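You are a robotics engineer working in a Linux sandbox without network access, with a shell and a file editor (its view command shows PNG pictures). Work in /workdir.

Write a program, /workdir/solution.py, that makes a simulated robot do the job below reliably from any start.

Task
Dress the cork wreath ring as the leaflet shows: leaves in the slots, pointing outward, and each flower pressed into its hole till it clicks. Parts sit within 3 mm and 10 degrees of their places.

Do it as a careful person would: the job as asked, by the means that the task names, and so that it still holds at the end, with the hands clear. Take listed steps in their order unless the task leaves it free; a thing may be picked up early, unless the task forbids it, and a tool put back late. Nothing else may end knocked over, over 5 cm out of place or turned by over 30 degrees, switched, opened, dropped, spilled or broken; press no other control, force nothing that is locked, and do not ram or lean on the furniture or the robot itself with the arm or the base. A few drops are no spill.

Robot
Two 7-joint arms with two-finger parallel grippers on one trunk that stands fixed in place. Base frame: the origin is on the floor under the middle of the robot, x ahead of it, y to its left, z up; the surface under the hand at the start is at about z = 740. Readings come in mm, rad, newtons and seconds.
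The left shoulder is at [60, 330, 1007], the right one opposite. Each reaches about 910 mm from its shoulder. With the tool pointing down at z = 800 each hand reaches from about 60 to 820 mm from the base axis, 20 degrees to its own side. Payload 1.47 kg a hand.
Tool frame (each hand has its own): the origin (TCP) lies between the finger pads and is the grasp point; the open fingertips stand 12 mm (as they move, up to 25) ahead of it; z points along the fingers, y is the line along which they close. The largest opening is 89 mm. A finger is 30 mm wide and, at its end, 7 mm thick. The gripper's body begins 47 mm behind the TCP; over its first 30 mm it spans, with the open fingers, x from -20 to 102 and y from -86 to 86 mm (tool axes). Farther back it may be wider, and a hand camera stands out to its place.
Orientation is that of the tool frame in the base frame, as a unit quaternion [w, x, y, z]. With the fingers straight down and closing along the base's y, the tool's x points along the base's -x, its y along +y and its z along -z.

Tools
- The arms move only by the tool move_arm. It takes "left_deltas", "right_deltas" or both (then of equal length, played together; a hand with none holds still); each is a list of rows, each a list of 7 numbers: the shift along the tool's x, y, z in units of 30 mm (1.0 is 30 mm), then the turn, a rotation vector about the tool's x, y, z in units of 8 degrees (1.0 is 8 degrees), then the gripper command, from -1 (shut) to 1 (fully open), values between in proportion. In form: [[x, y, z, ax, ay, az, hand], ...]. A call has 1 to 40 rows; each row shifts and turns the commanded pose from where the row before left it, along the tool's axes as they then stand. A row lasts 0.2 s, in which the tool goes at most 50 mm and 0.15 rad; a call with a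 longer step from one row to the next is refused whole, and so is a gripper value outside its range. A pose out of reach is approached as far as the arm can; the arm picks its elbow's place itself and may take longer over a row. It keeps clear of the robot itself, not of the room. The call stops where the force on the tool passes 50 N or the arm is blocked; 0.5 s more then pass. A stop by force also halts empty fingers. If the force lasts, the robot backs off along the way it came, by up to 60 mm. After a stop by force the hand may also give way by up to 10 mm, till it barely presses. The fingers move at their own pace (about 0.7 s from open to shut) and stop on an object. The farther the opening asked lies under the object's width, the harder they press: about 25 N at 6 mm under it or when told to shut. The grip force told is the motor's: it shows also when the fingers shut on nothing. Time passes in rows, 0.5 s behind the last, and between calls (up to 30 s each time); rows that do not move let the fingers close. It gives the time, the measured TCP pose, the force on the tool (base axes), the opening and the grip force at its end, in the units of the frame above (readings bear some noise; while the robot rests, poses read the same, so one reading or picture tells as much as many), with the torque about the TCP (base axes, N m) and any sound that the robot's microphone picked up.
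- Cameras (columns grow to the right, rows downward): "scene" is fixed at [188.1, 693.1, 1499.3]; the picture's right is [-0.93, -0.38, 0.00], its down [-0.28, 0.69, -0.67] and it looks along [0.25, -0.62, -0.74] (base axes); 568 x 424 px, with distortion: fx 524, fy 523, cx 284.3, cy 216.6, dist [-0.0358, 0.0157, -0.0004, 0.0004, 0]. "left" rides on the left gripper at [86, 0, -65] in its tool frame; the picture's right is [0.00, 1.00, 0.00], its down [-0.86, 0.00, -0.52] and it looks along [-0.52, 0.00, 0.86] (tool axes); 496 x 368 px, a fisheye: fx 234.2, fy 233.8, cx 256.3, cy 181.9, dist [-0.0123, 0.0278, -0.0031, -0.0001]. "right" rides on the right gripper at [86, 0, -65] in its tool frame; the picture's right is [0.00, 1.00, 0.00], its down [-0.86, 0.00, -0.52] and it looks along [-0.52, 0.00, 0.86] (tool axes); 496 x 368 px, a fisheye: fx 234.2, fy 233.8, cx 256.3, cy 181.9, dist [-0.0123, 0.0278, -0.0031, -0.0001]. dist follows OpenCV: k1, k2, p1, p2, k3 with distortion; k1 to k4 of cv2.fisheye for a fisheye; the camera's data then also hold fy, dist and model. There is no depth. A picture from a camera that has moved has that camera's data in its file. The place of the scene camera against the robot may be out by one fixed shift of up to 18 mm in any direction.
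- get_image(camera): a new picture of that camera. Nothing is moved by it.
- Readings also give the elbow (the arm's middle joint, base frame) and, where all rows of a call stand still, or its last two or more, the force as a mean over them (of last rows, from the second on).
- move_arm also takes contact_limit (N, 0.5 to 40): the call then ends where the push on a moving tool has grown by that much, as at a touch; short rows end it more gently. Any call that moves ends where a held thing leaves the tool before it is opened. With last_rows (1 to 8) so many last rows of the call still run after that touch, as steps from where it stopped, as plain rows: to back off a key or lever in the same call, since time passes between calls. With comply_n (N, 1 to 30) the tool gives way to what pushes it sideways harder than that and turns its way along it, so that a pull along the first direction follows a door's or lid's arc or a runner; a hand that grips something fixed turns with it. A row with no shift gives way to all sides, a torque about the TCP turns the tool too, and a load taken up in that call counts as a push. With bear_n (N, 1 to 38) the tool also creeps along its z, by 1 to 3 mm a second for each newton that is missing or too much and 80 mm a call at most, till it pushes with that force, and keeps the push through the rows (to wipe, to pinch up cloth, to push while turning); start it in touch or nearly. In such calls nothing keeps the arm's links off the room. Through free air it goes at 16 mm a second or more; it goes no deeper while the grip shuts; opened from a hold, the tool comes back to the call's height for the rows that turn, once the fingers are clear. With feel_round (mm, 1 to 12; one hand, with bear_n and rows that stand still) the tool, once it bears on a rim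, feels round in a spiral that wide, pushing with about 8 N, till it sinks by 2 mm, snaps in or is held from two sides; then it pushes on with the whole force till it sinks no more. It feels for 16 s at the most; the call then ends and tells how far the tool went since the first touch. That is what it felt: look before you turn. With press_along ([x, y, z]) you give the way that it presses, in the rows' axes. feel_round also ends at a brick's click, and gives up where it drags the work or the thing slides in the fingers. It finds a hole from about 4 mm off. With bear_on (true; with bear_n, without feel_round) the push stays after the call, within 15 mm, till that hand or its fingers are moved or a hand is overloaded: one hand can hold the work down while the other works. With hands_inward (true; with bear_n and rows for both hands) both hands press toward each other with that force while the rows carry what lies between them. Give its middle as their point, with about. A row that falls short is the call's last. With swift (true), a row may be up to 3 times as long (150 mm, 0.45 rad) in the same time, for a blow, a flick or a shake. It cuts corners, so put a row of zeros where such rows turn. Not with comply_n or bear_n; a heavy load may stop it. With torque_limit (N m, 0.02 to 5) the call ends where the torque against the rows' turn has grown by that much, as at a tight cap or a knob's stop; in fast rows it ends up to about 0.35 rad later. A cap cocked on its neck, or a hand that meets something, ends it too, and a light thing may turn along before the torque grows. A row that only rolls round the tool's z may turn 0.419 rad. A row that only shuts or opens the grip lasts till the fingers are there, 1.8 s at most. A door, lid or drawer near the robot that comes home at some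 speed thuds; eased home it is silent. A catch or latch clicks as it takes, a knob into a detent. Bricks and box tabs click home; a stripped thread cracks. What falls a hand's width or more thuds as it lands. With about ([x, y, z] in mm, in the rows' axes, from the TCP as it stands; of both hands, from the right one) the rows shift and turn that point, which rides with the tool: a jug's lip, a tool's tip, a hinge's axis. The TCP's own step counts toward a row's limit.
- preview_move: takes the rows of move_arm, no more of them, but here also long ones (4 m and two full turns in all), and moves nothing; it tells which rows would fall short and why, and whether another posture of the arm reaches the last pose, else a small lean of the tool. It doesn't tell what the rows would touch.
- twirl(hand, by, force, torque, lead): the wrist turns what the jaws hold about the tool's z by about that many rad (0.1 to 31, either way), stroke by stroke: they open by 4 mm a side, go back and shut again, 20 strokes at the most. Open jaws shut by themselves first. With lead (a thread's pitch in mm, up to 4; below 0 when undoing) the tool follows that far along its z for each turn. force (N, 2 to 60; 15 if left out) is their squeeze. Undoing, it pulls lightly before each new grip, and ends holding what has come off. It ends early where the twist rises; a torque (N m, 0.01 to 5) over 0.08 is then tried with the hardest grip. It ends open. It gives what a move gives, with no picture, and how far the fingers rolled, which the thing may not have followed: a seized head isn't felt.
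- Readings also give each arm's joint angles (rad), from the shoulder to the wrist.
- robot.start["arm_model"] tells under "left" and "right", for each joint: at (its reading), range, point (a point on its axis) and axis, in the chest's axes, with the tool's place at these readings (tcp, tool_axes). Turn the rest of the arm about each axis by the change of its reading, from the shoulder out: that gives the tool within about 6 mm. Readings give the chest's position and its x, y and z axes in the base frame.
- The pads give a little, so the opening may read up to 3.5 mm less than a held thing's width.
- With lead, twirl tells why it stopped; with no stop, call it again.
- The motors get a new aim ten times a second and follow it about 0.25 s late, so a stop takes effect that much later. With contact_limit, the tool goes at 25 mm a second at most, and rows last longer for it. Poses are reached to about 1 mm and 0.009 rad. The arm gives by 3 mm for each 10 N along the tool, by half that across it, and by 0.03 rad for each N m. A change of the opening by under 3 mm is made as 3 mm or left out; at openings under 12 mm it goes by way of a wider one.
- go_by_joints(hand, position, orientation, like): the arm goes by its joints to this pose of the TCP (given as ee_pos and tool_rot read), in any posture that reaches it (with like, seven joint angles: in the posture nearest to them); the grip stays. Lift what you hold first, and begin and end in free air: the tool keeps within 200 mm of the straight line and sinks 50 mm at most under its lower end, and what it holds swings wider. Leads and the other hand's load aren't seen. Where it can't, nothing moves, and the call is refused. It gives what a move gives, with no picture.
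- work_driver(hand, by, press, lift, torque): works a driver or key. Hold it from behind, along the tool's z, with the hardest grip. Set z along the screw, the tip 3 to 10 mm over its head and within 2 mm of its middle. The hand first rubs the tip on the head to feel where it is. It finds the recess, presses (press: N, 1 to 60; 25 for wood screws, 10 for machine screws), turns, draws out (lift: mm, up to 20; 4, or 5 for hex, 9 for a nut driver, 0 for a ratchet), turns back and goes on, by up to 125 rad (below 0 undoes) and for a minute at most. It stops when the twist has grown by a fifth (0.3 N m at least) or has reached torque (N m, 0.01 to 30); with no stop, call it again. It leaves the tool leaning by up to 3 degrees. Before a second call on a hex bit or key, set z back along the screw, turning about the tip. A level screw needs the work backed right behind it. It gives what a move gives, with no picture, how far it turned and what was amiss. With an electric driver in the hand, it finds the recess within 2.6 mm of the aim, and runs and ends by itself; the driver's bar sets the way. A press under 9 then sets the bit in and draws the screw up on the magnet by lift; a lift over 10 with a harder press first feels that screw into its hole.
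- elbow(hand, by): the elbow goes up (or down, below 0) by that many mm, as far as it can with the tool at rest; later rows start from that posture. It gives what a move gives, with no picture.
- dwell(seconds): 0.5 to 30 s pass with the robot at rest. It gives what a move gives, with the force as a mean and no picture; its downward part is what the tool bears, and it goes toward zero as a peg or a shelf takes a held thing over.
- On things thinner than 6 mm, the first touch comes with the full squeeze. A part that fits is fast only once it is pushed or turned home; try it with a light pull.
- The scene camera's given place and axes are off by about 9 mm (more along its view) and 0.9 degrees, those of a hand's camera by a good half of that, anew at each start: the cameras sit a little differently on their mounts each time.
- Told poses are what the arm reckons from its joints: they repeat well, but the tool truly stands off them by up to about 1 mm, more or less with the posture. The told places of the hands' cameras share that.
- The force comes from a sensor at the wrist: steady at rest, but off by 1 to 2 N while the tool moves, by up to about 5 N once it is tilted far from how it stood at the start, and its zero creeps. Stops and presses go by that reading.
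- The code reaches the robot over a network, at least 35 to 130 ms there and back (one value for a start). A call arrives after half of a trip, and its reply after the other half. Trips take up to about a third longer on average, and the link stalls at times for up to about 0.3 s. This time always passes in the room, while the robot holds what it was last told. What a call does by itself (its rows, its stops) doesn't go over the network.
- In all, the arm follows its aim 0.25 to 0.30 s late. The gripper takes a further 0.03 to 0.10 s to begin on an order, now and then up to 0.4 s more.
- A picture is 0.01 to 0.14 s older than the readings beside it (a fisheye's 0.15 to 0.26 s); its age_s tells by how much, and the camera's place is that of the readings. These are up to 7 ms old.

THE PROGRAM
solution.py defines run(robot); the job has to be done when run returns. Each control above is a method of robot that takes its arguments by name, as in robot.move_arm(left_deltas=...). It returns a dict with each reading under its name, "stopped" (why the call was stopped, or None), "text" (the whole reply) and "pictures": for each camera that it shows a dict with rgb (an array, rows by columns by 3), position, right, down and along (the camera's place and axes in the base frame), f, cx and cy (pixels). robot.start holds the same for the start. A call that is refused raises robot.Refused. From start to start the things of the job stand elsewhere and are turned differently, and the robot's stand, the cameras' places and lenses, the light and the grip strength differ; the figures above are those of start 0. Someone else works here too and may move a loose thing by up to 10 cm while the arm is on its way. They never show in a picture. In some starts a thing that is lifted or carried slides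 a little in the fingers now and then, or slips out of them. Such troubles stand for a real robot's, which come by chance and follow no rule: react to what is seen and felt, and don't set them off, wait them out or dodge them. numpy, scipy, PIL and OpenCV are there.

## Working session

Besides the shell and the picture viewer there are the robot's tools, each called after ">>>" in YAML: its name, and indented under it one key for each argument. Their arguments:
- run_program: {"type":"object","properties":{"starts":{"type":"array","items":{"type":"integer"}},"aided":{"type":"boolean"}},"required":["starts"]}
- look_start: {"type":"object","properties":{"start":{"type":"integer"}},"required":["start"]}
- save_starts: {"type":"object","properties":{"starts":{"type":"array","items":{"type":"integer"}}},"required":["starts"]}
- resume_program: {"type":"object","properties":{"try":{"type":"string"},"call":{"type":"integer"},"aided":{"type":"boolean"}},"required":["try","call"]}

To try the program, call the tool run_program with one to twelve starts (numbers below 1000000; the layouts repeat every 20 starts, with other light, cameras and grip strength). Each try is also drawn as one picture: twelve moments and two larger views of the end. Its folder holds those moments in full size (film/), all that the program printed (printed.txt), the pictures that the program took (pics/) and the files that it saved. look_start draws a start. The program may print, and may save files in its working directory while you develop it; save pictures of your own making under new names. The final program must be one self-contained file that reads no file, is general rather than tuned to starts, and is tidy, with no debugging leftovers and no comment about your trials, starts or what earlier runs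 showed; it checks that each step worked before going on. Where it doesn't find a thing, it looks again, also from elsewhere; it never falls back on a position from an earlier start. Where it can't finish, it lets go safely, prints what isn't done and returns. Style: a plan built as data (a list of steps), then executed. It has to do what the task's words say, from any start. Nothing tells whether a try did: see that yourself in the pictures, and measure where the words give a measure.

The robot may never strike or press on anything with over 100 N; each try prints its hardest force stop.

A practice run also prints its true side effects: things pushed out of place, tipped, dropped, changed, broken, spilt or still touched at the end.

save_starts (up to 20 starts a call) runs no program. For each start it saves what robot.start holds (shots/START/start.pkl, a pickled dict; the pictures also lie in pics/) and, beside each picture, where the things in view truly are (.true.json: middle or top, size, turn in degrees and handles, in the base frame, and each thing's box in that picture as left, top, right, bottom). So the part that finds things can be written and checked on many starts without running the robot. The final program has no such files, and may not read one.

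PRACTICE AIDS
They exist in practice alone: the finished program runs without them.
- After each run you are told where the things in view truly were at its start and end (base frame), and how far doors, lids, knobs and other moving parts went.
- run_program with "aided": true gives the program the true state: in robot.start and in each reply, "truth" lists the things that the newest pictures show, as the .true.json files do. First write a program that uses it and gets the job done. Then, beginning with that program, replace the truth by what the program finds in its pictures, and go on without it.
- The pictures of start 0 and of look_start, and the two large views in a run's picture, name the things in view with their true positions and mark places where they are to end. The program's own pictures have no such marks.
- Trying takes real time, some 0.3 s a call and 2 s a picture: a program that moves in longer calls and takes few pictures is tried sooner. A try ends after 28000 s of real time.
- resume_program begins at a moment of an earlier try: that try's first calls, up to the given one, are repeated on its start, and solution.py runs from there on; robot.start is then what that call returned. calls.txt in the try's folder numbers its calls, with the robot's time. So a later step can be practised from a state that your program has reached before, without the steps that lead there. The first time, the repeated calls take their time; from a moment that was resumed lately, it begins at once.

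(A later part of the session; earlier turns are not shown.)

```bash
cd /workdir; cat src/a_base.py src/b_view.py
```

```text
"""Dress the cork wreath: leaves into its slots, then roses, poppies and dahlias into its holes.

Lengths are in mm and angles in degrees; a pose is a 4 x 4 matrix in the base frame.
"""
from collections import namedtuple
from functools import lru_cache
from itertools import product

import cv2
import numpy as np
from numpy.linalg import inv, norm
from scipy.optimize import least_squares
from scipy.spatial.transform import Rotation

# ---------------------------------------------------------------- the things

TABLE, BOARD_TOP, RING_TOP = 740.0, 758.0, 764.0
BOARD_SIZE = (225.0, 225.0)
RING_INNER, RING_OUTER, HOLE_RADIUS, SLOT_RADIUS = 67.0, 128.0, 96.3, 114.4

# Places on the ring: radius, and angle anticlockwise from the bow.
PLACES = {f'slot {k + 1}': (SLOT_RADIUS, 54 + 36 * k) for k in range(8)}
PLACES.update({f'hole {k}': (HOLE_RADIUS, 36 * k) for k in range(1, 10)})

# The leaflet: its steps in order, and where each kind of part goes.
LEAFLET = (('leaf', [f'slot {k}' for k in range(1, 9)]),
           ('rose', ['hole 1', 'hole 5', 'hole 9']),
           ('poppy', ['hole 2', 'hole 4', 'hole 7']),
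           ('dahlia', ['hole 3', 'hole 6', 'hole 8']))


class Trouble(Exception):
    """A step did not work out."""


# ---------------------------------------------------------------- geometry

def shift(x=0.0, y=0.0, z=0.0):
    pose = np.eye(4)
    pose[:3, 3] = x, y, z
    return pose


def turn(x=0.0, y=0.0, z=0.0):
    """The pose that turns by a rotation vector."""
    pose = np.eye(4)
    pose[:3, :3] = cv2.Rodrigues(np.radians([x, y, z]))[0]
    return pose


def nudge(six):
    return shift(*six[:3]) @ turn(*six[3:6])


def rotation_vector(pose):
    return np.degrees(Rotation.from_matrix(pose[:3, :3]).as_rotvec())


def place(pose, points):
    return np.asarray(points, float) @ pose[:3, :3].T + pose[:3, 3]


def heading(vector):
    return np.degrees(np.arctan2(vector[1], vector[0]))


def tilt(pose):
    return np.degrees(np.arccos(np.clip(pose[2, 2], -1, 1)))


def wrap(angle):
    return (angle + 180) % 360 - 180


def compass(angles):
    angles = np.radians(angles)
    return np.stack([np.cos(angles), np.sin(angles)], -1)


def tool_pose(point, yaw, pitch=0.0, roll=0.0):
    """Fingers down, the camera facing yaw; a positive pitch raises the camera."""
    return shift(*point) @ turn(z=yaw) @ turn(y=180 + pitch) @ turn(x=roll)


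def tool_angles(pose):
    yaw, pitch = heading(-pose[:, 0]), np.degrees(np.arcsin(pose[2, 0]))
    return np.array([yaw, pitch, rotation_vector(inv(tool_pose((0, 0, 0), yaw, pitch)) @ pose)[0]])


def box(xs, ys, zs, step=1000.0):
    """A lattice of points that fills a box."""
    axes = [np.linspace(a, b, 2 + int(abs(b - a) / step)) for a, b in (xs, ys, zs)]
    return np.array(list(product(*axes)))


def lathe(*profile):
    """Points on a body of revolution, from (radius, height) pairs."""
    circle = compass(np.arange(0, 360, 20))
    return np.vstack([np.c_[r * circle, np.full(len(circle), z)] for r, z in profile])


def blade(*sections):
    """Points on a stretch of blade, from (x, half width, height) triples."""
    return np.array([p for x, w, z in sections for p in ((x, 0, z - w / 10), (x, w, z), (x, -w, z))])


# A part's origin lies where it meets the ring, z up; a leaf points along its x.
# pieces: convex pieces of its outline; size: its radius round its middle; peg: the tip that
# goes into the ring; hold: the point that the fingers take; width: their opening then.
Shape = namedtuple('Shape', 'pieces middle size peg hold width')


def flower(*head):
    stalk = [lathe((5.5, 0), (9, 6)), lathe((1, -14), (2, -12.5), (2, 0))]
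    return Shape([lathe(*head)] + stalk, (0, 0, 21), 24, (0, 0, -14), (0, 0, 23), 44)


SHAPES = {
    'leaf': Shape([lathe((6.9, 0), (6.9, 11.4), (4, 15.3)), box((0, 13.5), (-3, 3), (0, 4)),
                   blade((6, 4, 4.7), (13, 10, 7.3), (21, 13.5, 9.2), (29, 14.4, 10.2)),
                   blade((29, 14.4, 10.2), (38, 13.3, 10.1), (48, 8.9, 8.2), (57.6, 0.5, 4.4))],
                  (25, 0, 8), 34, (0, 0, -13), (0, 0, 8), 14),
    'rose': flower((10, 6.8), (16.3, 8.6), (20.1, 12.4), (22.2, 17.8), (23.6, 29.8), (14.6, 34)),
    'poppy': flower((11, 7), (17.2, 8.7), (21.2, 14), (22.8, 23), (24, 32), (20, 35)),
    'dahlia': flower((10, 6.6), (21.1, 10.2), (22, 20.4), (19.4, 26.9), (13.9, 33.7), (7.6, 37.5)),
}


def fingertip(opening):
    """How far the fingertips stand ahead of the TCP."""
    return np.interp(opening, (0, 13, 30, 46, 55, 70, 89), (24.6, 25.5, 25.1, 23.6, 22.3, 19, 12.7))


def finger_pieces(opening, step=1000.0):
    tip, half = fingertip(opening), opening / 2
    one = [box((-15.5, 15.5), (half, half + 7), (tip - 10, tip), step),
           box((-15.5, 15.5), (half, half + 13.5), (tip - 41, tip - 10), step),
           np.vstack([box((-15, 15), (half - 2, half + 21), (tip - 52, tip - 38), 2 * step),
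                      box((-15, 15), (half + 10, half + 52), (-60, tip - 67), 2 * step)])]
    return one + [piece * (1, -1, 1) for piece in one]


HAND_BODY = np.vstack([box((-27, 27), (-55, 55), (-90, -47), 14), box((-58, -30), (-17, 17), (-122, -80), 14),
                       box((60, 112), (-15, 15), (-100, -50), 14), box((-50, 50), (-55, 55), (-300, -130), 40)])


# ---------------------------------------------------------------- pictures

PLAIN, HIDDEN = 0, 9
LABELS = {'leaf': 1, 'rose': 2, 'poppy': 3, 'dahlia': 4, 'bow': 5}
CELL = 2.5
GRID = np.stack(np.meshgrid(np.arange(150, 950, CELL), np.arange(-800, 800, CELL), indexing='ij'), -1)


def disc(radius):
    size = 2 * max(1, int(round(radius))) + 1
    return cv2.getStructuringElement(cv2.MORPH_ELLIPSE, (size, size))


def grow(mask, radius):
    return cv2.dilate(mask.astype(np.uint8), disc(radius)) > 0


def shrink(mask, radius):
    return ~grow(~mask, radius)


def blur(image, sigma):
    return cv2.GaussianBlur(image.astype(np.float32), (0, 0), sigma)


def wood_colour(rgb):
    pixels = rgb[:320:4, ::4].reshape(-1, 3).astype(np.float32)
    r, g, b = pixels.T
    woody = (r > 0.95 * g) & (g > 1.1 * b) & (b > 0.25 * r) & (g > 20)
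    return np.median(pixels[woody] if woody.any() else pixels, 0) + 1e-3


class View:
    """A hand camera's picture. Colours are scaled so that wood is a grey of about 1."""

    def __init__(self, picture, tool, opening, lens):
        axes = np.array([picture['right'], picture['down'], picture['along']], float).T
        u, _, vt = np.linalg.svd(axes)
        self.told = shift(*picture['position'])
        self.told[:3, :3] = u @ vt
        self.told_focal = np.array([picture['f'], picture['fy']])
        self.centre = np.array([picture['cx'], picture['cy']])
        self.bend = np.r_[picture['dist'][3::-1], 1]
        self.rgb, self.tool, self.opening = picture['rgb'], tool, opening
        self.wood = wood_colour(self.rgb)
        self.adjust(lens)
        self.labels = self.classify()

    def adjust(self, lens):
        """Apply a calibration: shift, turn and relative change of focal length."""
        self.pose = self.told @ nudge(lens)
        self.eye, self.focal = self.pose[:3, 3], self.told_focal * (1 + lens[6])

    def pixels(self, points):
        local = (np.asarray(points, float) - self.eye) @ self.pose[:3, :3]
        across = np.hypot(local[..., 0], local[..., 1]) + 1e-9
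        angle = np.arctan2(across, local[..., 2])
        scale = angle * np.polyval(self.bend, angle ** 2) / across
        return local[..., :2] * scale[..., None] * self.focal + self.centre

    def rays(self, pixels):
        flat = (np.asarray(pixels, float) - self.centre) / self.focal
        angle = radius = norm(flat, axis=-1) + 1e-9
        for _ in range(6):
            angle = radius / np.polyval(self.bend, angle ** 2)
        local = np.concatenate([flat * (np.sin(angle) / radius)[..., None], np.cos(angle)[..., None]], -1)
        return local @ self.pose[:3, :3].T

    def on_level(self, pixels, z):
        rays = self.rays(pixels)
        return self.eye + rays * ((z - self.eye[2]) / rays[..., 2:])

    def colours(self):
        return self.rgb.astype(np.float32) / self.wood

    def classify(self):
        r, g, b = cv2.split(blur(self.colours(), 0.6))
        labels = np.full(r.shape, PLAIN, np.uint8)
        bluish = (b >= 1.5 * r) & (g < 0.55 * b - 0.04)
        labels[(b < 0.5 * g - 0.06) & (g > 0.5 * r)] = LABELS['poppy']
        labels[(g > 1.35 * r + 0.03) & (g > 1.35 * b + 0.03)] = LABELS['leaf']
        labels[(b < 1.5 * r) & (b > g) & (g < 0.45 * r - 0.03)] = LABELS['rose']
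        labels[bluish & (g < 0.8 * r)] = LABELS['dahlia']
        labels[bluish & (g > 1.2 * r)] = LABELS['bow']
        hidden = self.draw(self.tool, finger_pieces(self.opening))
        hidden[328:] = True
        labels[grow(hidden, 1)] = HIDDEN
        return labels

    def draw(self, pose, pieces):
        """The pixels that convex pieces cover."""
        mask = np.zeros(self.rgb.shape[:2], np.uint8)
        for piece in pieces:
            corners = np.round(8 * self.pixels(place(pose, piece))).astype(np.int32)
            cv2.fillConvexPoly(mask, cv2.convexHull(corners), 1, shift=3)
        return mask > 0

    def from_above(self, image, z, grid=GRID):
        """The image laid onto a level, and which of the grid's cells the camera sees."""
        at = self.pixels(np.dstack([grid, np.full(grid.shape[:2], z)])).astype(np.float32)
        seen = cv2.remap((self.labels != HIDDEN).astype(np.float32), at, None, cv2.INTER_LINEAR) > 0.99
        return cv2.remap(image.astype(np.float32), at, None, cv2.INTER_LINEAR), seen


def share(views, select, z):
    """For each cell of a level, the share of the views in which it shows what select picks."""
    hits, looks = np.zeros((2,) + GRID.shape[:2], np.float32)
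    for view in views:
        image, seen = view.from_above(select(view), z)
        hits += image * seen
        looks += seen
    return hits / np.maximum(looks, 1)


def cell(points):
    index = np.round((np.asarray(points)[..., :2] - GRID[0, 0]) / CELL).astype(int)
    return np.clip(index[..., 0], 0, GRID.shape[0] - 1), np.clip(index[..., 1], 0, GRID.shape[1] - 1)


def peaks(score, least, spacing, most=12):
    """The places where a score map is highest, best first."""
    score, found = score.copy(), []
    while len(found) < most and score.max() > least:
        found.append(GRID[np.unravel_index(score.argmax(), score.shape)])
        score[norm(GRID - found[-1], axis=-1) < spacing] = 0
    return found


# ---------------------------------------------------------------- ring and boards

def edge_field(views, z):
    """Unit vectors that point from dark to bright wherever a level shows an edge."""
    total, looks = np.zeros(GRID.shape, np.float32), np.zeros(GRID.shape[:2], np.float32)
    for view in views:
        light, seen = view.from_above(np.log(view.colours()[..., 0] + 0.1), z)
        slope = np.dstack(np.gradient(blur(light, 0.8)))
        seen = shrink(seen, 2)
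        total += slope / (norm(slope, axis=-1, keepdims=True) + 0.02) * seen[..., None]
        looks += seen
    return total / np.maximum(looks, 1)[..., None]


def match_outline(field, points, inward):
    """For each cell, how well a bright thing with this outline fits there (1 at best)."""
    half = int(np.abs(points).max() / CELL) + 2
    kernel = np.zeros((2 * half + 1, 2 * half + 1, 2), np.float32)
    np.add.at(kernel, tuple(np.round(points / CELL).astype(int).T + half), inward / len(points))
    return sum(cv2.filter2D(field[..., k], -1, kernel[..., k], borderType=cv2.BORDER_CONSTANT) for k in (0, 1))


def find_boards(views):
    """The poses of the boards that the parts come on."""
    field, (half_x, half_y), steps = edge_field(views, BOARD_TOP), np.array(BOARD_SIZE) / 2, np.linspace(-1, 1, 60)
    sides = [((s * half_x, t * half_y, 0), (-s, 0, 0)) for s in (-1, 1) for t in steps]
    sides += [((t * half_x, s * half_y, 0), (0, -s, 0)) for s in (-1, 1) for t in steps]
    points, inward = np.array(sides).transpose(1, 0, 2)
    yaws = np.arange(-45, 45, 1.5)
    best, best_yaw = np.zeros((2,) + GRID.shape[:2])
    for yaw in yaws:
        score = match_outline(field, place(turn(z=yaw), points)[:, :2], place(turn(z=yaw), inward)[:, :2])
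        best_yaw[score > best] = yaw
        best = np.maximum(best, score)
    return [shift(*at, BOARD_TOP) @ turn(z=best_yaw[cell(at)]) for at in peaks(best, 0.3, 240, 2)]


def find_ring(views):
    """The ring's rough pose, x toward the bow, or None."""
    out = compass(np.arange(0, 360, 2))
    score = match_outline(edge_field(views, RING_TOP), np.vstack([RING_INNER * out, RING_OUTER * out]),
                          np.vstack([out, -out]))
    blue = share(views, lambda view: view.labels == LABELS['bow'], RING_TOP + 5)
    for centre in peaks(score, 0.3, 100, 2):
        offsets = GRID - centre
        weights = blue * (abs(norm(offsets, axis=-1) - HOLE_RADIUS) < 28)
        along = np.array([weights[norm(offsets - HOLE_RADIUS * way, axis=-1) < 35].sum() for way in out[::5]])
        if along.max() * CELL ** 2 > 60:
            weights = weights * (norm(offsets - HOLE_RADIUS * out[::5][along.argmax()], axis=-1) < 45)
            return shift(*centre, RING_TOP) @ turn(z=heading(np.tensordot(weights, offsets, 2)))
    return None


def seat(ring, name):
    """The pose of a part that sits in its place."""
    radius, angle = PLACES[name]
    return ring @ turn(z=angle) @ shift(radius)


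MARKS = np.array([seat(np.eye(4), name)[:3, 3] for name in PLACES])


def dark_marks(view, ring):
    """The middles of the open holes and slots on and near the ring."""
    span = np.arange(-150, 150, 0.5)
    grid = ring[:2, 3] + np.stack(np.meshgrid(span, span, indexing='ij'), -1)
    light, seen = view.from_above(view.colours()[..., 0], RING_TOP, grid)
    plain = view.from_above(shrink(view.labels != PLAIN, 1), RING_TOP, grid)[0] < 0.5
    light = blur(light, 1.0)
    cork = blur(cv2.morphologyEx(blur(light, 1.5), cv2.MORPH_CLOSE, disc(11)), 2)
    dark = 1 - light / (cork + 1e-3)
    count, blobs, stats, _ = cv2.connectedComponentsWithStats(((dark > 0.42) & (cork > 0.25)).astype(np.uint8))
    found = []
    for k, (left, top, wide, high, area) in enumerate(stats[1:], 1):
        if 16 < area < 330 and max(wide, high) < 32 and min(left, top) > 4:
            patch = np.s_[top - 4:top + high + 4, left - 4:left + wide + 4]
            blob = grow(blobs[patch] == k, 2)
            weights = np.clip(dark[patch] - 0.3, 0, 0.35) * blob
            if dark[patch][blob].max() > 0.55 and (seen[patch] & plain[patch])[grow(blob, 2)].all():
                found.append([*np.tensordot(weights, grid[patch], 2) / weights.sum(), RING_TOP])
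    return np.reshape(found, (-1, 3))


def match_marks(marks, ring, gate):
    """Refine the ring's pose on its marks. Gives the pose and {index of place: its mark}."""
    pairs = {}
    for reach in (gate, gate / 2, gate / 3) if len(marks) else ():
        gaps = norm(place(ring, MARKS)[:, None] - marks, axis=-1)
        pairs = {k: marks[row.argmin()] for k, row in enumerate(gaps) if row.min() < reach}
        if not pairs:
            break

        def misfit(move):
            errors = place(ring @ shift(*move[:2]) @ turn(z=move[2]), MARKS[list(pairs)]) - list(pairs.values())
            return np.r_[errors[:, :2].ravel(), 0.02 * move[:2], 0.1 * move[2]]

        move = least_squares(misfit, np.zeros(3), loss='soft_l1', f_scale=0.5).x
        ring = ring @ shift(*move[:2]) @ turn(z=move[2])
    return ring, pairs


def calibrate(sightings, ring):
    """Fit a camera's mount and the ring's pose to (view, indices of places, pixels) triples."""
    spread = np.array([5, 5, 8, 0.7, 0.7, 0.7, 0.01])

    def misfit(x):
        marks, errors = place(ring @ shift(*x[7:9]) @ turn(z=x[9]), MARKS), [0.3 * x[:7] / spread]
        for view, indices, pixels in sightings:
            view.adjust(x[:7])
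            errors.append((view.pixels(marks[indices]) - pixels).ravel())
        return np.concatenate(errors)

    x = least_squares(misfit, np.zeros(10), loss='soft_l1', f_scale=0.5, x_scale=np.r_[spread, 5, 5, 2]).x
    return x[:7], ring @ shift(*x[7:9]) @ turn(z=x[9]), np.median(abs(misfit(x)[7:]))
```

```bash
cd /workdir; cat src/c_parts.py src/d_arm.py
```

```text
# ---------------------------------------------------------------- leaves and flowers

WAYS = compass(np.arange(0, 360, 6))
Part = namedtuple('Part', 'kind pose quality')


def crossings(field, valid):
    """Sub-pixel (column, row) points where a field changes its sign."""
    found = []
    for step in ((0, 1), (1, 0)):
        here, there = np.s_[:field.shape[0] - step[0], :field.shape[1] - step[1]], np.s_[step[0]:, step[1]:]
        change = (field[here] * field[there] < 0) & valid[here] & valid[there]
        fraction = field[here][change] / (field[here] - field[there])[change]
        found.append(np.argwhere(change) + fraction[:, None] * step)
    return np.vstack(found)[:, ::-1]


def local_colour(colours, mask):
    return blur(colours * mask[..., None], 1.5) / (blur(mask, 1.5)[..., None] + 1e-6)


class Outline:
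    """What one picture shows of a part, drawn on the plane through it that faces the camera."""

    def __init__(self, view, kind, middle):
        self.eye, self.depth = view.eye, norm(middle - view.eye)
        ahead = (middle - view.eye) / self.depth
        right = np.cross(view.pose[:3, 1], ahead)
        right /= norm(right)
        self.axes = np.c_[right, np.cross(ahead, right), ahead]
        scale, reach = view.focal[0] / self.depth, SHAPES[kind].size + 16
        spot, half = view.pixels(middle).round().astype(int), int(1.2 * reach * scale)
        corner = np.clip(spot - half, 0, np.array(view.labels.shape[::-1]) - 8)
        far = np.maximum(spot + half, corner + 8)
        window = np.s_[corner[1]:far[1], corner[0]:far[0]]
        colours, labels = view.colours()[window], view.labels[window]

        own = labels == LABELS[kind]
        if kind == 'poppy':
            own = grow(shrink(own, 1), 1)
            own |= shrink(grow(own, 15 * scale), 15 * scale) & (blur(colours, 0.6)[..., 2] < 0.4)
        own = shrink(grow(own | (labels == LABELS['leaf']), 1), 1) & (labels != HIDDEN)
        other = grow(grow(shrink((labels != PLAIN) & ~own, 1), 1), 1) & ~own
        wood = ~own & ~other

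        core, ground = shrink(own, 1), shrink(wood, 1)
        inner, outer = local_colour(colours, core + 0.02 * own), local_colour(colours, ground)
        blend = ((colours - outer) * (inner - outer)).sum(-1) / (((inner - outer) ** 2).sum(-1) + 1e-6)
        blend = np.where(core, 1, np.where(shrink(wood, 2), 0, blend))
        edge = self.flatten(view.eye + view.rays(crossings(blend - 0.5, grow(ground, 3) & ~grow(other, 1)) + corner))
        edge = edge[norm(edge, axis=1) < reach]
        self.edge = edge[::1 + len(edge) // 110] @ WAYS.T

        every = max(1, int(round(1.4 * scale)))
        rows, columns = np.mgrid[:own.shape[0]:every, :own.shape[1]:every]
        spots = self.flatten(view.eye + view.rays(np.dstack([columns, rows]) + corner))
        near = norm(spots, axis=-1) < reach
        self.own, self.wood = spots[own[rows, columns] & near], spots[wood[rows, columns] & near]

    def flatten(self, points):
        local = (points - self.eye) @ self.axes
        return self.depth * local[..., :2] / local[..., 2:]

    def distance(self, pose, pieces, spots):
        """How far spots, given by their reach along WAYS, lie outside the posed pieces (below 0: inside)."""
        starts = np.cumsum([0] + [len(piece) for piece in pieces[:-1]])
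        bounds = np.maximum.reduceat(self.flatten(place(pose, np.vstack(pieces))) @ WAYS.T, starts)
        return (spots - bounds[:, None]).max(2).min(0)

    def overlap(self, pose, pieces):
        """Counts: the part's spots that are covered, those missed nearby, and wood that is covered."""
        outside = self.distance(pose, pieces, self.own @ WAYS.T)
        return np.array([(outside < 0.5).sum(), ((outside > 0.5) & (outside < 8)).sum(),
                         (self.distance(pose, pieces, self.wood @ WAYS.T) < -0.5).sum()])


def edge_errors(kind, pose, outlines, soft):
    """The edges' distances from a posed part, damped beyond soft."""
    errors = np.concatenate([o.distance(pose, SHAPES[kind].pieces, o.edge) for o in outlines])
    return np.sign(errors) * soft * np.sqrt(np.log1p((errors / soft) ** 2))


def fit_pose(kind, pose, outlines, spread):
    """Move a part's pose onto its outlines; the smaller a spread, the stiffer that axis of the part."""
    to_middle = shift(*SHAPES[kind].middle)
    before, after, x = pose @ to_middle, inv(to_middle), np.zeros(6)
    for soft in (2.0, 0.8):
        x = least_squares(lambda x: np.r_[edge_errors(kind, before @ nudge(x) @ after, outlines, soft), x / spread],
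                          x, method='lm', x_scale=[1, 1, 1, 3, 3, 3], ftol=2e-3, max_nfev=80).x
    return before @ nudge(x) @ after


def quality(kind, pose, outlines):
    """How well a pose explains the outlines, from 0 to 1."""
    covered, missed, wrong = sum(o.overlap(pose, SHAPES[kind].pieces) for o in outlines)
    return covered / (covered + missed + wrong + 1.0)


def triangulate(outlines):
    """The point behind the middles of the blobs."""
    matrix, vector = np.zeros((3, 3)), np.zeros(3)
    for o in outlines:
        centre = np.zeros(2)
        for reach in (32, 28, 28):
            near = o.own[norm(o.own - centre, axis=1) < reach]
            centre = near.mean(0) if len(near) else centre
        ray = o.axes @ np.r_[centre, o.depth]
        across = np.eye(3) - np.outer(ray, ray) / (ray @ ray)
        matrix += across + 1e-3 * np.eye(3)
        vector += across @ o.eye + 1e-3 * (o.eye + o.depth * o.axes[:, 2])
    return np.linalg.solve(matrix, vector)


# The ways in which a part can rest: its turn, how stiff that is, and its origin's heights over the table.
Rest = namedtuple('Rest', 'turn spread heights')
LEAF_RESTS = [Rest(turn(y=9), (1, 30, 90), (13, 14, 18, 24, 31, 37)),
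              Rest(turn(y=8) @ turn(x=180), (1, 30, 90), (16, 22, 28, 34, 40)),
              Rest(turn(x=72), (5, 5, 90), (11, 14, 22, 30, 36)),
              Rest(turn(x=-72), (5, 5, 90), (11, 14, 22, 30, 36))]
FLOWER_RESTS = [Rest(turn(), (0.2, 0.2, 0.2), (14, 18, 24, 28, 32)),
                Rest(turn(y=54), (60, 0.5, 0.2), (10, 28, 34)),
                Rest(turn(y=88), (60, 0.5, 0.2), (22, 40, 46)),
                Rest(turn(y=180), (0.2, 0.2, 0.2), (36, 54, 60))]


def locate(kind, views, middle):
    """The part of this kind that the views show near a point, or None."""
    for _ in range(2):
        outlines = [o for o in (Outline(view, kind, middle) for view in views) if len(o.edge) > 12]
        if len(outlines) < 2:
            return None
        middle = triangulate(outlines)
    found = []
    for rest in LEAF_RESTS if kind == 'leaf' else FLOWER_RESTS:
        yaws = range(0, 360, 20) if max(rest.spread) > 1 else [0]
        guesses = [shift(*middle) @ turn(z=yaw) @ rest.turn @ inv(shift(*SHAPES[kind].middle)) for yaw in yaws]
        costs = np.array([norm(edge_errors(kind, pose, outlines, 3.0)) for pose in guesses])
        dips = [k for k in costs.argsort() if costs[k] <= min(costs[k - 1], costs[(k + 1) % len(costs)])]
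        for k in dips[:2]:
            pose = fit_pose(kind, guesses[k], outlines, np.r_[50, 50, 50, rest.spread])
            afloat = min(abs(pose[2, 3] - TABLE - height) for height in rest.heights)
            found.append(Part(kind, pose, quality(kind, pose, outlines) - 0.006 * max(0, afloat - 2)))
    found.sort(key=lambda part: -part.quality)
    locate.found = found
    return found[0]


def dark_rim(kind):
    """The dark outline that a hand's camera sees next to a held part's peg: its centre, points, normals."""
    if kind == 'leaf':
        normals = np.c_[-compass([-60, -48, -36, -25, 25, 36, 48, 60]), np.zeros(8)]
        return np.array([-6.9, 0, 0]), 6.9 * normals, 1.1 * normals
    normals = compass([-90, -90, -90, -50, -20, 20, 50, 90, 90, 90]) @ [[-0.64, 0, -0.77], [0, 1, 0]]
    points = 2 * normals + np.outer([3, 1.5, 0, 0, 0, 0, 0, 0, 1.5, 3], (0, 0, 1)) + (0, 0, -12)
    return np.array([0, 0, -12.0]), points, 0.8 * normals


def measure_held(view, kind, pose):
    """Correct the pose of a part that is held about upright, its peg's height being taken as known."""
    colours = blur(view.colours(), 0.5)

    def sample(points):
        return cv2.remap(colours, view.pixels(points).astype(np.float32), None, cv2.INTER_LINEAR)

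    anchor, points, normals = dark_rim(kind)
    along, across = (12, 2) if kind == 'leaf' else (20, 7)
    shifts = np.stack(np.meshgrid(np.arange(-along, along, 0.15), np.arange(-across, across, 0.15), [0.0]), -1)
    shifts = place(turn(z=heading(pose[:, 0])), shifts.reshape(-1, 1, 3))
    outside, inside = (sample(place(pose, points + side * normals) + shifts) for side in (1, -1))
    step = outside[..., 0] - inside[..., 0]
    score = np.sort(step / (outside[..., 0] + inside[..., 0] + 0.05), 1)[:, :-2].mean(1)
    if kind != 'leaf':
        score *= inside[..., 1].mean(1) > 1.15 * inside[..., 0].mean(1)
    if score.max() < 0.2:
        return None
    near = norm(shifts - shifts[score.argmax()], axis=-1)[:, 0] < 1.5
    pose = shift(*shifts[(step.mean(1) * near).argmax(), 0]) @ pose

    if kind == 'leaf':
        yaws, rib = np.arange(-18, 18.1, 0.5), np.c_[np.arange(18, 48), np.zeros(30), np.full(30, 8.5)]
        left, middle, right = (sample(np.array([place(pose @ turn(z=yaw), rib + (0, y, 0)) for yaw in yaws]))[..., 1]
                               for y in (1.8, 0, -1.8))
        darker = np.clip((np.minimum(left, right) - middle) / (middle + 0.1), 0, None).mean(1)
        pose = pose @ turn(z=yaws[(darker - 0.0005 * abs(yaws)).argmax()])

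    outlines, leans = [Outline(view, kind, place(pose, SHAPES[kind].middle))], np.arange(-25, 26)
    poses = [pose @ shift(*anchor) @ turn(y=lean) @ shift(*-anchor) for lean in leans]
    scores = [np.exp(-edge_errors(kind, leaning, outlines, 100) ** 2 / 2).sum() for leaning in poses]
    return poses[np.argmax((np.array(scores) + 3) / (1 + (leans / 20) ** 2))]


# ---------------------------------------------------------------- an arm

CARRY_HEIGHT = 862.0


class Arm:
    def __init__(self, robot, side):
        self.robot, self.side, self.sign = robot, side, 1 if side == 'left' else -1
        start = robot.start
        self.shoulder = start['chest position'] + start['arm_model'][side]['point'][0] @ np.array(start['chest axes'])
        self.lens = np.zeros(7)
        self.read(start)
        self.aim, self.asked = self.pose, self.opening

    def read(self, reply):
        self.pose = shift(*reply[f'{self.side}_ee_pos'])
        self.pose[:3, :3] = Rotation.from_quat(np.roll(reply[f'{self.side}_tool_rot'], -1)).as_matrix()
        self.opening, self.joints = reply[f'{self.side}_opening'], reply[f'{self.side}_joint angles']
        self.force, self.reply = np.array(reply[f'{self.side}_force']), reply

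    def bearing(self, point):
        return heading(np.asarray(point)[:2] - self.shoulder[:2])

    def twist(self, pose):
        """The hand's yaw against the arm. The wrist's last joint ends at 0 and at 360."""
        return (tool_angles(pose)[0] - self.bearing(pose[:3, 3])) % 360

    def reaches(self, pose):
        shoulder = place(inv(pose), self.shoulder)
        return 230 < np.hypot(np.hypot(*shoulder[:2]) - 76, shoulder[2] + 247) < 634

    def way(self, start, goal, step):
        """The poses after start on a straight line to goal, turning the way round that the wrist allows."""
        first, last = tool_angles(start), tool_angles(goal)
        wrist = self.bearing(start[:3, 3]) + 180 + self.sign * np.degrees(self.joints[6])
        first[0] = wrist + wrap(first[0] - wrist)
        last[0] = first[0] + wrap(last[0] - first[0])
        slack = 20 if norm(goal[:2, 3] - start[:2, 3]) < 60 and abs(last[0] - first[0]) < 25 else 0
        if not -slack <= last[0] - self.bearing(goal[:3, 3]) <= 360 + slack:
            last[0] = self.bearing(goal[:3, 3]) + self.twist(goal)
        swing = np.hypot(*(last - first)[:2]) + abs(last - first)[2]
        count = int(np.ceil(max(norm(goal[:3, 3] - start[:3, 3]) / step, swing / 8.3, 1)))
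        return [tool_pose(start[:3, 3] + t * (goal - start)[:3, 3], *(first + t * (last - first)))
                for t in np.linspace(0, 1, count + 1)[1:]]

    def follow(self, poses, **options):
        """Pass through the poses, a row each. Gives the reason if the robot stopped early."""
        for k in range(0, len(poses), 40):
            rows = []
            for pose in poses[k:k + 40]:
                step, self.aim = inv(self.aim) @ pose, pose
                rows.append([*(step[:3, 3] / 30), *(rotation_vector(step) / 8), min(1, self.asked / 44.5 - 1)])
            self.read(self.robot.move_arm(**{f'{self.side}_deltas': np.array(rows).tolist()}, **options))
            if self.reply['stopped']:
                self.aim = self.pose
                return self.reply['stopped']
        # The arm stands a little off its aim at random, so one reading corrects the aim only in part.
        error = inv(self.aim) @ self.pose
        weight = 0.35 if norm(error[:3, 3]) < 1.3 else 1.0
        self.aim = self.aim @ nudge(weight * np.r_[error[:3, 3], rotation_vector(error)])
        return None

    def move(self, *goals, step=45.0):
        """Go through free air by straight lines and come to rest."""
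        poses = [self.aim]
        for goal in goals:
            poses += self.way(poses[-1], goal, step)
        stopped = self.follow(poses[1:] + poses[-1:] * 2)
        if stopped or norm(self.pose[:3, 3] - goals[-1][:3, 3]) > 12:
            raise Trouble(f'the {self.side} arm did not get through: {stopped}')

    def travel(self, goal, height=CARRY_HEIGHT):
        """Go up, across and down."""
        if norm(goal[:2, 3] - self.aim[:2, 3]) < 30 and norm(rotation_vector(inv(self.aim) @ goal)) < 20:
            return self.move(goal)
        lifts = [shift(z=max(0, height - pose[2, 3])) @ pose for pose in (self.aim, goal)]
        return self.move(*[lift for lift in lifts if lift[2, 3] < height + 0.01], goal)

    def feel(self, goal, limit, step):
        """Go slowly toward goal till the push grows by limit. Tells whether it did."""
        poses = self.way(self.aim, goal, step)
        stopped = self.follow(poses + poses[-1:] * 2, contact_limit=limit)
        return stopped is not None

    def lift(self, by, step=20.0):
        self.move(shift(z=by) @ self.aim, step=step)

    def set_fingers(self, opening):
        self.asked = max(opening, 0)
        self.follow([self.aim])

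    def look(self):
        return View(self.robot.get_image(camera=self.side)['pictures'][self.side], self.pose, self.opening, self.lens)

    def look_from(self, pose):
        self.travel(pose)
        return self.look()

    def hovering(self, point, twist, pitch=0.0):
        """A pose with the TCP at a point, or as near to it as the arm reaches."""
        point = np.array(point, float)
        way = np.r_[compass(self.bearing(point)), 0] * (1 if norm((point - self.shoulder)[:2]) > 400 else -1)
        poses = (tool_pose(point - back * way, self.bearing(point) + twist, pitch) for back in range(0, 400, 10))
        return next(filter(self.reaches, poses))

    def park(self):
        self.travel(self.hovering((330, self.sign * 470, 1000), 180))
```

```bash
cd /workdir; cat src/e_site.py src/f_job.py src/z_dev.py build.py
```

```text
# ---------------------------------------------------------------- what stands on the table

def tall_things(views, ring):
    """A height map of the leaflet and other big things that are no part of the work."""
    def pale(view):
        r, g, b = cv2.split(blur(view.colours(), 1))
        return (b > 1.2 * r) & (b > 0.7) & (b < 2.2 * r)

    def gaudy(view):
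        r, g, b = cv2.split(blur(view.colours(), 1))
        return ((b < 0.68 * g) & (g > 0.85 * r) | (b >= 2.2 * r)) & (view.labels != LABELS['leaf'])

    heights = np.full(GRID.shape[:2], TABLE)
    cloth = grow(shrink(shrink(grow(share(views, gaudy, TABLE + 25) > 0.7, 3), 3), 15), 19)
    paper = grow(shrink(shrink(grow(share(views, pale, TABLE) > 0.7, 8), 8), 10), 16)
    heights[cloth] = TABLE + 70
    heights[paper & (GRID[..., 0] > ring[0, 3] + RING_OUTER)] = TABLE + 300
    return heights


def spot_parts(views, kind):
    """The rough places of the parts of a kind."""
    level, radius = (762, 9) if kind == 'leaf' else (774, 17)
    seen = share(views, lambda view: shrink(grow(view.labels == LABELS[kind], 3), 3), level)
    kernel = disc(radius / CELL).astype(np.float32)
    solid = cv2.filter2D(seen, -1, kernel / kernel.sum())
    crowded = cv2.blur(seen, (45, 45)) > 0.6
    return [np.r_[at, level] for at in peaks(solid * ~crowded + 0.1 * blur(seen, 4), 0.42, 40, 16)]


def on_board(board, margin=0.0):
    local = (GRID - board[:2, 3]) @ board[:2, :2]
    return (abs(local) < np.array(BOARD_SIZE) / 2 + margin).all(-1)


class Ground:
    """Heights to keep the hand above, once with a narrow margin and once with a wide one."""

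    def __init__(self, heights):
        self.narrow, self.wide = (cv2.dilate(heights.astype(np.float32), disc(cells)) for cells in (1, 3))

    def cost(self, points):
        """None if one of the points would strike, else how near they come to it, from 0 to 1."""
        at = cell(points)
        if (points[:, 2] - self.narrow[at]).min() < 1.2:
            return None
        return float(np.clip(1 - (points[:, 2] - self.wide[at]).min() / 3, 0, 1))


@lru_cache(maxsize=None)
def hand_points(*openings):
    return np.vstack([HAND_BODY] + [piece for opening in openings for piece in finger_pieces(opening, 5)])


# ---------------------------------------------------------------- grasps

# tool: where the hand goes; held: the part's pose in the hand then; opening: before it shuts on width.
Grasp = namedtuple('Grasp', 'cost tool held opening width')


def levelled(part):
    """The part's pose with its y level, so that level fingers can take it; one for each way they may face."""
    pose, middle = part.pose, SHAPES[part.kind].hold
    if part.kind == 'leaf':
        turns = [turn(z=heading(pose[:, 0])) @ turn(y=-np.degrees(np.arcsin(pose[2, 0])))]
    elif tilt(pose) < 10:
        turns = [turn(z=yaw) for yaw in range(0, 360, 15)]
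    else:
        turns = [turn(z=heading(pose[:, 2])) @ turn(y=tilt(pose))]
    return [shift(*place(pose, middle)) @ way @ inv(shift(*middle)) for way in turns]


def best_grasp(arm, ground, options):
    """The cheapest of the options that the arm reaches without striking anything."""
    best = None
    for option in sorted(options, key=lambda option: option.cost):
        if best is not None and best.cost <= option.cost:
            break
        if arm.reaches(option.tool) and arm.reaches(shift(z=70) @ option.tool):
            crowding = ground.cost(place(option.tool, hand_points(option.opening, option.width)))
            if crowding is not None and (best is None or option.cost + 3 * crowding < best.cost):
                best = option._replace(cost=option.cost + 3 * crowding)
    return best


def placing_grasps(arm, part):
    """The grasps from which a part can go straight into the ring, its peg in sight of the hand's camera."""
    shape, leaf = SHAPES[part.kind], part.kind == 'leaf'
    if tilt(part.pose) > (40 if leaf else 70) or leaf and abs(part.pose[2, 1]) > 0.3:
        return
    leans, sideways, depths, openings = ((0, 7, -7, 14, -12), (-8,), (20, 22, 24), (28, 22)) if leaf else \
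                                        ((-18, -22), (-2, -6, -10), (17, 20, 23), (62, 55))
    for pose, lean, x, z, opening in product(levelled(part), leans, sideways, depths, openings):
        in_part = tool_pose(shape.hold, 0, lean) @ shift(-x, 0, -z)
        if place(in_part, finger_pieces(shape.width)[0])[:, 2].min() > 1.5:
            tool = pose @ in_part
            cost = abs(lean - leans[0]) / 8 + abs(x - sideways[0]) / 8 + abs(z - depths[0]) / 4
            cost += (opening != openings[0]) + abs(arm.twist(tool) - 180) / 200
            yield Grasp(cost, tool, inv(in_part), opening, shape.width)


# ---------------------------------------------------------------- the job

class Job:
    def __init__(self, robot):
        self.arms = [Arm(robot, side) for side in ('left', 'right')]
        self.ring, self.boards, self.tall = None, [], np.full(GRID.shape[:2], TABLE)
        self.spots, self.filled, self.busy = {}, {}, None

    def use(self, arm):
        """Give the middle of the table to this arm."""
        if self.busy not in (None, arm):
            self.busy.park()
        self.busy = arm
        return arm

    # -- looking about

    def get_ready(self):
        for arm in self.arms:
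            arm.asked = 89
            arm.park()
        for arm in self.arms:
            self.calibrate(self.use(arm))
        self.survey()

    def seek_ring(self, arm):
        points = [(450, 0), (560, 100), (560, -100), (380, 120), (380, -120)]
        if self.ring is not None:
            points.insert(0, self.ring[:2, 3])
        for point, twist in product(points, (100, 260)):
            view = arm.look_from(arm.hovering((*point, 980), twist, 15))
            ring = find_ring([view])
            if ring is not None:
                self.ring = match_marks(dark_marks(view, ring), ring, 12)[0]
                return
        raise Trouble('the ring is not to be found')

    def calibrate(self, arm):
        """Find how the hand's camera truly sits, from the ring's holes seen from several sides."""
        for _ in range(3):
            self.seek_ring(arm)
            views = [arm.look_from(arm.hovering((*self.ring[:2, 3], z), twist, pitch)) for z, twist, pitch in
                     ((865, 50, 0), (930, 115, 18), (880, 180, -10), (900, 245, 18), (865, 310, 0))]
            ring = self.ring
            for gate in (30, 8):
                sightings = []
                for view in views:
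                    view.adjust(arm.lens)
                    pairs = match_marks(dark_marks(view, ring), ring, gate)[1]
                    if len(pairs) > 5:
                        sightings.append((view, list(pairs), view.pixels(list(pairs.values()))))
                if len(sightings) < 4:
                    break
                arm.lens, ring, error = calibrate(sightings, ring)
            else:
                note('calib', arm.side, arm.lens, error, [len(s[1]) for s in sightings], ring[:2, 3], heading(ring[:, 0]))
                if error < 0.3:
                    self.ring = ring
                    return
            arm.lens = np.zeros(7)
        raise Trouble(f'the {arm.side} camera could not be calibrated')

    def survey(self):
        """Look over the whole table for the boards, the parts and whatever is in the way."""
        views = []
        for arm in sorted(self.arms, key=lambda arm: arm is not self.busy):
            self.use(arm)
            views += [arm.look_from(arm.hovering((x, arm.sign * y, 1060), 180 + arm.sign * twist, pitch))
                      for x, y, twist, pitch in ((430, 130, 50, 25), (440, 380, 0, 25), (430, 420, -130, 20),
                                                 (470, 200, -110, 20))]
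        self.boards, self.tall = find_boards(views), tall_things(views, self.ring)
        self.spots = {kind: [at for at in spot_parts(views, kind) if self.tall[cell(at)] == TABLE] for kind in SHAPES}
        note('boards', [(b[:2, 3], heading(b[:, 0])) for b in self.boards], 'spots', self.spots)

    def ground(self, views=(), part=None):
        """The table with all that stands on it, as far as the views show it, but for one part."""
        heights = self.tall.copy()
        for board in self.boards:
            heights[on_board(board) & (heights == TABLE)] = BOARD_TOP
        heights[norm(GRID - self.ring[:2, 3], axis=-1) < RING_OUTER + 2] = RING_TOP + 10
        if part is not None:
            own = place(part.pose, SHAPES[part.kind].middle)
            leaves = share(views, lambda view: (view.labels == LABELS['leaf'])
                           & ~grow(view.draw(part.pose, SHAPES[part.kind].pieces), 5), 763) > 0.55
            heights[grow(shrink(leaves, 1), 2)] = 778
            for kind in ('rose', 'poppy', 'dahlia'):
                for at in spot_parts(views, kind):
                    if norm((at - own)[:2]) > 25:
                        heights[norm(GRID - at[:2], axis=-1) < 24] = 797
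        return Ground(heights)

    # -- taking a part

    def examine(self, arm, kind, middle):
        """Look at a part from three sides. Gives the part, or None, and the views."""
        twist = np.clip(180 + arm.sign * np.degrees(arm.joints[6]), 60, 300)
        yaw = arm.bearing(middle) + twist
        views = []
        for offset in ((60, 100), (-30, 0), (60, -100)):
            point = place(shift(*middle[:2], 858) @ turn(z=yaw), (*offset, 0))
            views.append(arm.look_from(arm.hovering(point, yaw - arm.bearing(point))))
        return locate(kind, views, middle), views

    def grip(self, arm, grasp):
        arm.asked = grasp.opening
        above = shift(z=30) @ grasp.tool
        arm.travel(above)
        if arm.feel(grasp.tool, 4, 4) and arm.pose[2, 3] - grasp.tool[2, 3] > 3:
            raise Trouble('the fingers met something on the way down')
        arm.set_fingers(grasp.width - 7)
        note('grip', arm.opening, arm.force, (inv(grasp.tool) @ arm.pose)[:3, 3], arm.joints)
        if abs(arm.opening - grasp.width) > 3:
            raise Trouble('the fingers did not shut on the part as they should')
        arm.lift(22, 8)

    def fetch(self, kind):
        """Take a loose part of this kind. Gives the arm and the part's pose in its hand."""
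        while self.spots[kind]:
            middle = self.spots[kind].pop(0)
            arm = self.use(self.arms[int(middle[1] < self.ring[1, 3])])
            arm.asked = 89
            part, views = self.examine(arm, kind, middle)
            if part is None:
                note('none', middle)
                continue
            grasp = best_grasp(arm, self.ground(views, part), placing_grasps(arm, part))
            note('part', kind, part.pose[:3, 3], tilt(part.pose), part.quality, grasp and (grasp.cost, tool_angles(grasp.tool)))
            if grasp is None:
                continue
            self.grip(arm, grasp)
            return arm, grasp.held
        raise Trouble(f'no {kind} is left')

    # -- putting it in

    def sight(self, view, name):
        """A place on the ring as a close view shows it, or None if the ring is not where it was."""
        ring, pairs = match_marks(dark_marks(view, self.ring), self.ring, 12)
        index = list(PLACES).index(name)
        if name.startswith('slot'):
            pairs.pop(index, None)
            if sum(norm(MARKS[k] - MARKS[index]) < 115 for k in pairs) < 3:
                return None
        elif index not in pairs:
            return None
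        self.ring = ring
        weights = (10 + norm(MARKS[list(pairs)] - MARKS[index], axis=1)) ** -4.0
        return shift(*np.average(list(pairs.values()) - place(ring, MARKS[list(pairs)]), 0, weights)) @ seat(ring, name)

    def insert(self, arm, kind, name, held):
        shape = SHAPES[kind]
        raised = shift(z=8 - shape.peg[2])
        if kind == 'leaf':
            facing, aside = np.eye(4), shift(-22)
        else:
            poses = {spin: seat(self.ring, name) @ turn(z=spin) @ inv(held) for spin in (100, -100)}
            spin = min(poses, key=lambda spin: abs(arm.twist(poses[spin]) - 180) + 500 * (not arm.reaches(poses[spin])))
            facing, aside = turn(z=spin), shift(4)
        for attempt in range(6):
            view = arm.look_from(seat(self.ring, name) @ facing @ raised @ aside @ inv(held))
            target, pose = self.sight(view, name), measure_held(view, kind, view.tool @ held)
            if target is None or pose is None:
                raise Trouble(f'lost {target is None} {pose is None}')
            change = inv(held) @ inv(view.tool) @ pose
            held = inv(view.tool) @ pose
            target = target @ facing
            arm.move(target @ raised @ inv(held))
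            start = place(inv(target) @ arm.pose @ held, shape.peg)
            touched = arm.feel(target @ shift(z=-3) @ inv(held), 3, 1)
            peg = place(inv(target) @ arm.pose @ held, shape.peg)
            note('try', name, attempt, 'chg', place(change, shape.peg) - shape.peg, rotation_vector(change), 'start', start, 'end', peg, arm.force, arm.reply['stopped'])
            if peg[2] < -5:
                break
            held = inv(arm.pose) @ shift(z=-peg[2]) @ arm.pose @ held
            arm.lift(8)
        else:
            raise Trouble('no way in')
        if kind != 'leaf':
            for limit in (8, 15, 25):
                arm.feel(shift(z=-9) @ arm.aim, limit, 1)
                note('press', limit, place(inv(target) @ arm.pose @ held, shape.peg), arm.force, [l for l in arm.reply['text'].split('\n') if not l.startswith(('left', 'right', 'chest', 'time_s'))])
                if 'click' in arm.reply['text']:
                    break
        arm.set_fingers(shape.width + 12)
        arm.lift(50)
        view = arm.look()
        outlines = [Outline(view, kind, place(target, shape.middle))]
        pose = fit_pose(kind, target, outlines, np.array([9, 9, .02, .02, .02, 9 if kind == 'leaf' else .02]))
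        note('check', (inv(target) @ pose)[:3, 3], rotation_vector(inv(target) @ pose), quality(kind, pose, outlines))


def run(robot):
    job = Job(robot)
    job.get_ready()
    for kind, names in LEAFLET:
        for name in names[:4]:
            try:
                arm, held = job.fetch(kind)
                job.insert(arm, kind, name, held)
            except Trouble as trouble:
                note('TROUBLE', trouble)
                job.busy.set_fingers(job.busy.opening + 12)
                job.busy.lift(50)
    job.busy.park()


import os, pickle, sys, time
np.set_printoptions(precision=1, suppress=True, linewidth=250)
_n = [0]; _t = [0]
def _fmt(x):
    if isinstance(x, (float, np.floating)): return f'{x:.2f}'
    if isinstance(x, np.ndarray): return '[' + ' '.join(f'{v:.1f}' for v in x.ravel()) + ']'
    if isinstance(x, (list, tuple)): return '(' + ' '.join(_fmt(v) for v in x) + ')'
    if isinstance(x, dict): return ' '.join(f'{k}:{_fmt(v)}' for k, v in x.items())
    return str(x)[:150]
def note(*a):
    with open('log.txt', 'a') as f: f.write(f'{_t[0]:.0f}s p{_n[0] - 1} ' + ' '.join(_fmt(x) for x in a) + '\n')
_init = View.__init__
def _vinit(self, picture, tool, opening, lens):
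    _init(self, picture, tool, opening, lens)
    if _t[0]:
        os.makedirs('views', exist_ok=True)
        pickle.dump((picture, tool, opening, lens), open(f'views/{_n[0]}.pkl', 'wb')); _n[0] += 1
View.__init__ = _vinit
_read = Arm.read
def _aread(self, reply):
    _read(self, reply); _t[0] = reply['time_s'] + 1e-3
    if reply.get('stopped') or 'sound' in reply['text']:
        with open('stops.txt', 'a') as f: f.write(f"{_t[0]:.0f}s {reply['stopped']} | {[l for l in reply['text'].split(chr(10)) if not l.startswith(('left', 'right', 'chest', 'time_s', 'stopped'))]}\n")
Arm.read = _aread
import glob,sys
src=''.join(open(f).read() for f in sorted(glob.glob('/workdir/src/[a-y]_*.py')))
open('/workdir/sol.py','w').write(src+"\ndef note(*a): print(*a)\n")
open('/workdir/solution.py','w').write(src+open('/workdir/src/z_dev.py').read()+(open(sys.argv[1]).read() if len(sys.argv)>1 else ''))
```

```bash
cd /workdir; python3 build.py; cat off.py show.py truth.py t8.py
```

```text
import pickle,json,time
from sol import *
from lib0 import q2R
from show import mont
from truth import things
np.set_printoptions(precision=2,suppress=True,linewidth=170)
def mk(l,lens=np.zeros(7)):
    h=l['cam']; T=shift(*l['state'][h+'_ee_pos']); T[:3,:3]=q2R(l['state'][h+'_tool_rot'])
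    return View(l['pic'],T,l['state'][h+'_opening'],lens)
COL=np.array([[0,0,0],[0,255,0],[255,0,0],[255,255,0],[200,0,255],[0,120,255],[0,0,0],[0,0,0],[0,0,0],[120,120,255]],np.uint8)
def over(v): return np.where(v.labels[...,None]>0,COL[v.labels]//2+v.rgb//2,v.rgb)
import pickle,cv2,numpy as np,sys
def mont(ims,out,cols=3,sc=1.0):
    ims=[cv2.resize(i,None,fx=sc,fy=sc,interpolation=cv2.INTER_CUBIC) for i in ims]
    H=max(i.shape[0] for i in ims);W=max(i.shape[1] for i in ims)
    ims=[cv2.copyMakeBorder(i,0,H-i.shape[0],0,W-i.shape[1],cv2.BORDER_CONSTANT) for i in ims]
    while len(ims)%cols: ims.append(np.zeros_like(ims[0]))
    cv2.imwrite(out,np.vstack([np.hstack(ims[i:i+cols]) for i in range(0,len(ims),cols)])[:,:,::-1])
if __name__=='__main__':
    L=pickle.load(open(sys.argv[1],'rb'))
    idx=eval(sys.argv[2]); cols=int(sys.argv[3]); sc=float(sys.argv[4])
    crop=eval(sys.argv[5]) if len(sys.argv)>5 else None
    ims=[]
    for i in idx:
        im=L[i]['pic']['rgb'].copy()
        if crop: im=im[crop[1]:crop[3],crop[0]:crop[2]].copy()
        im=cv2.resize(im,None,fx=sc,fy=sc,interpolation=cv2.INTER_CUBIC)
        cv2.putText(im,f"{i} {L[i]['tag']}",(5,15),0,0.5,(255,255,0),1)
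        ims.append(im)
    mont(ims,'v/m.png',cols)
import json,glob
def things(s):
    out=[]
    for c in ['scene','left','right']:
        for t in json.load(open(f'shots/{s}/pics/000_{c}.true.json'))['things']:
            if not any(o['centre']==t['centre'] and o['name']==t['name'] for o in out): out.append(t)
    return sorted(out,key=lambda t:t['name'])
if __name__=='__main__':
  for s in range(20):
    print('---',s)
    for t in things(s): print('  ',t['name'],t['centre'],t['size'],t['yaw'],t['tilt'],t['foot_top_z'],{k:v for k,v in t.items() if k not in('name','centre','size','yaw','tilt','foot_top_z','box')} or '')
from off import *
def draw(v,kind,T,mid,o=None,half=45,sc=2):
    u,w=v.pixels(mid).round().astype(int)
    im=cv2.resize(cv2.copyMakeBorder(v.rgb,half,half,half,half,0)[w:w+2*half,u:u+2*half],None,fx=sc,fy=sc,interpolation=cv2.INTER_CUBIC)
    f=lambda P:((v.pixels(P)-[u-half,w-half]+.5)*sc-.5)
    for p in SHAPES[kind].pieces: cv2.polylines(im,[cv2.convexHull((f(place(T,p))*8).astype(np.int32))],True,(255,255,255),1,cv2.LINE_AA,3)
    if o is not None:
        for q in f(o.eye+np.c_[o.edge[:,[0,15]],np.full(len(o.edge),o.depth)]@o.axes.T): cv2.circle(im,tuple(q.round().astype(int)),0,(0,255,255))
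    return im
if __name__=='__main__':
  D=pickle.load(open('close.pkl','rb')); rng=np.random.default_rng(0); ims=[];R=[]
  for s,t,ls,x in D:
    kind='leaf' if 'leaf' in t['name'] else t['name'][6:]; V=[mk(l,x) for l in ls]; t0=time.time()
    p=locate(kind,V,np.r_[t['centre'][:2]+rng.uniform(-6,6,2),762 if kind=='leaf' else 772]); T=p.pose; R.append(T)
    c=place(T,(25.5,0,1) if kind=='leaf' else (0,0,11))
    if kind!='leaf' or t['tilt']>5 or s==3: print(s,kind,'t',t['tilt'],'y',t['yaw'],'| q %.2f tilt %.1f roll %.1f yaw %.1f'%(p.quality,tilt(T),np.degrees(np.arcsin(T[2,1])) if kind=='leaf' else 0,wrap(heading(T[:,0])-t['yaw']) if kind=='leaf' else (heading(T[:,2])-t['yaw'])%180-90),(c-t['centre']).round(1),'z %.1f'%T[2,3],'%.1fs'%(time.time()-t0),[(round(q.quality,2),int(tilt(q.pose))) for q in locate.found[1:3]])
    mid=place(T,SHAPES[kind].middle)
    ims+=[draw(v,kind,T,mid,Outline(v,kind,mid)) for v in V]
  pickle.dump((ims,R),open('fits.pkl','wb'))
```

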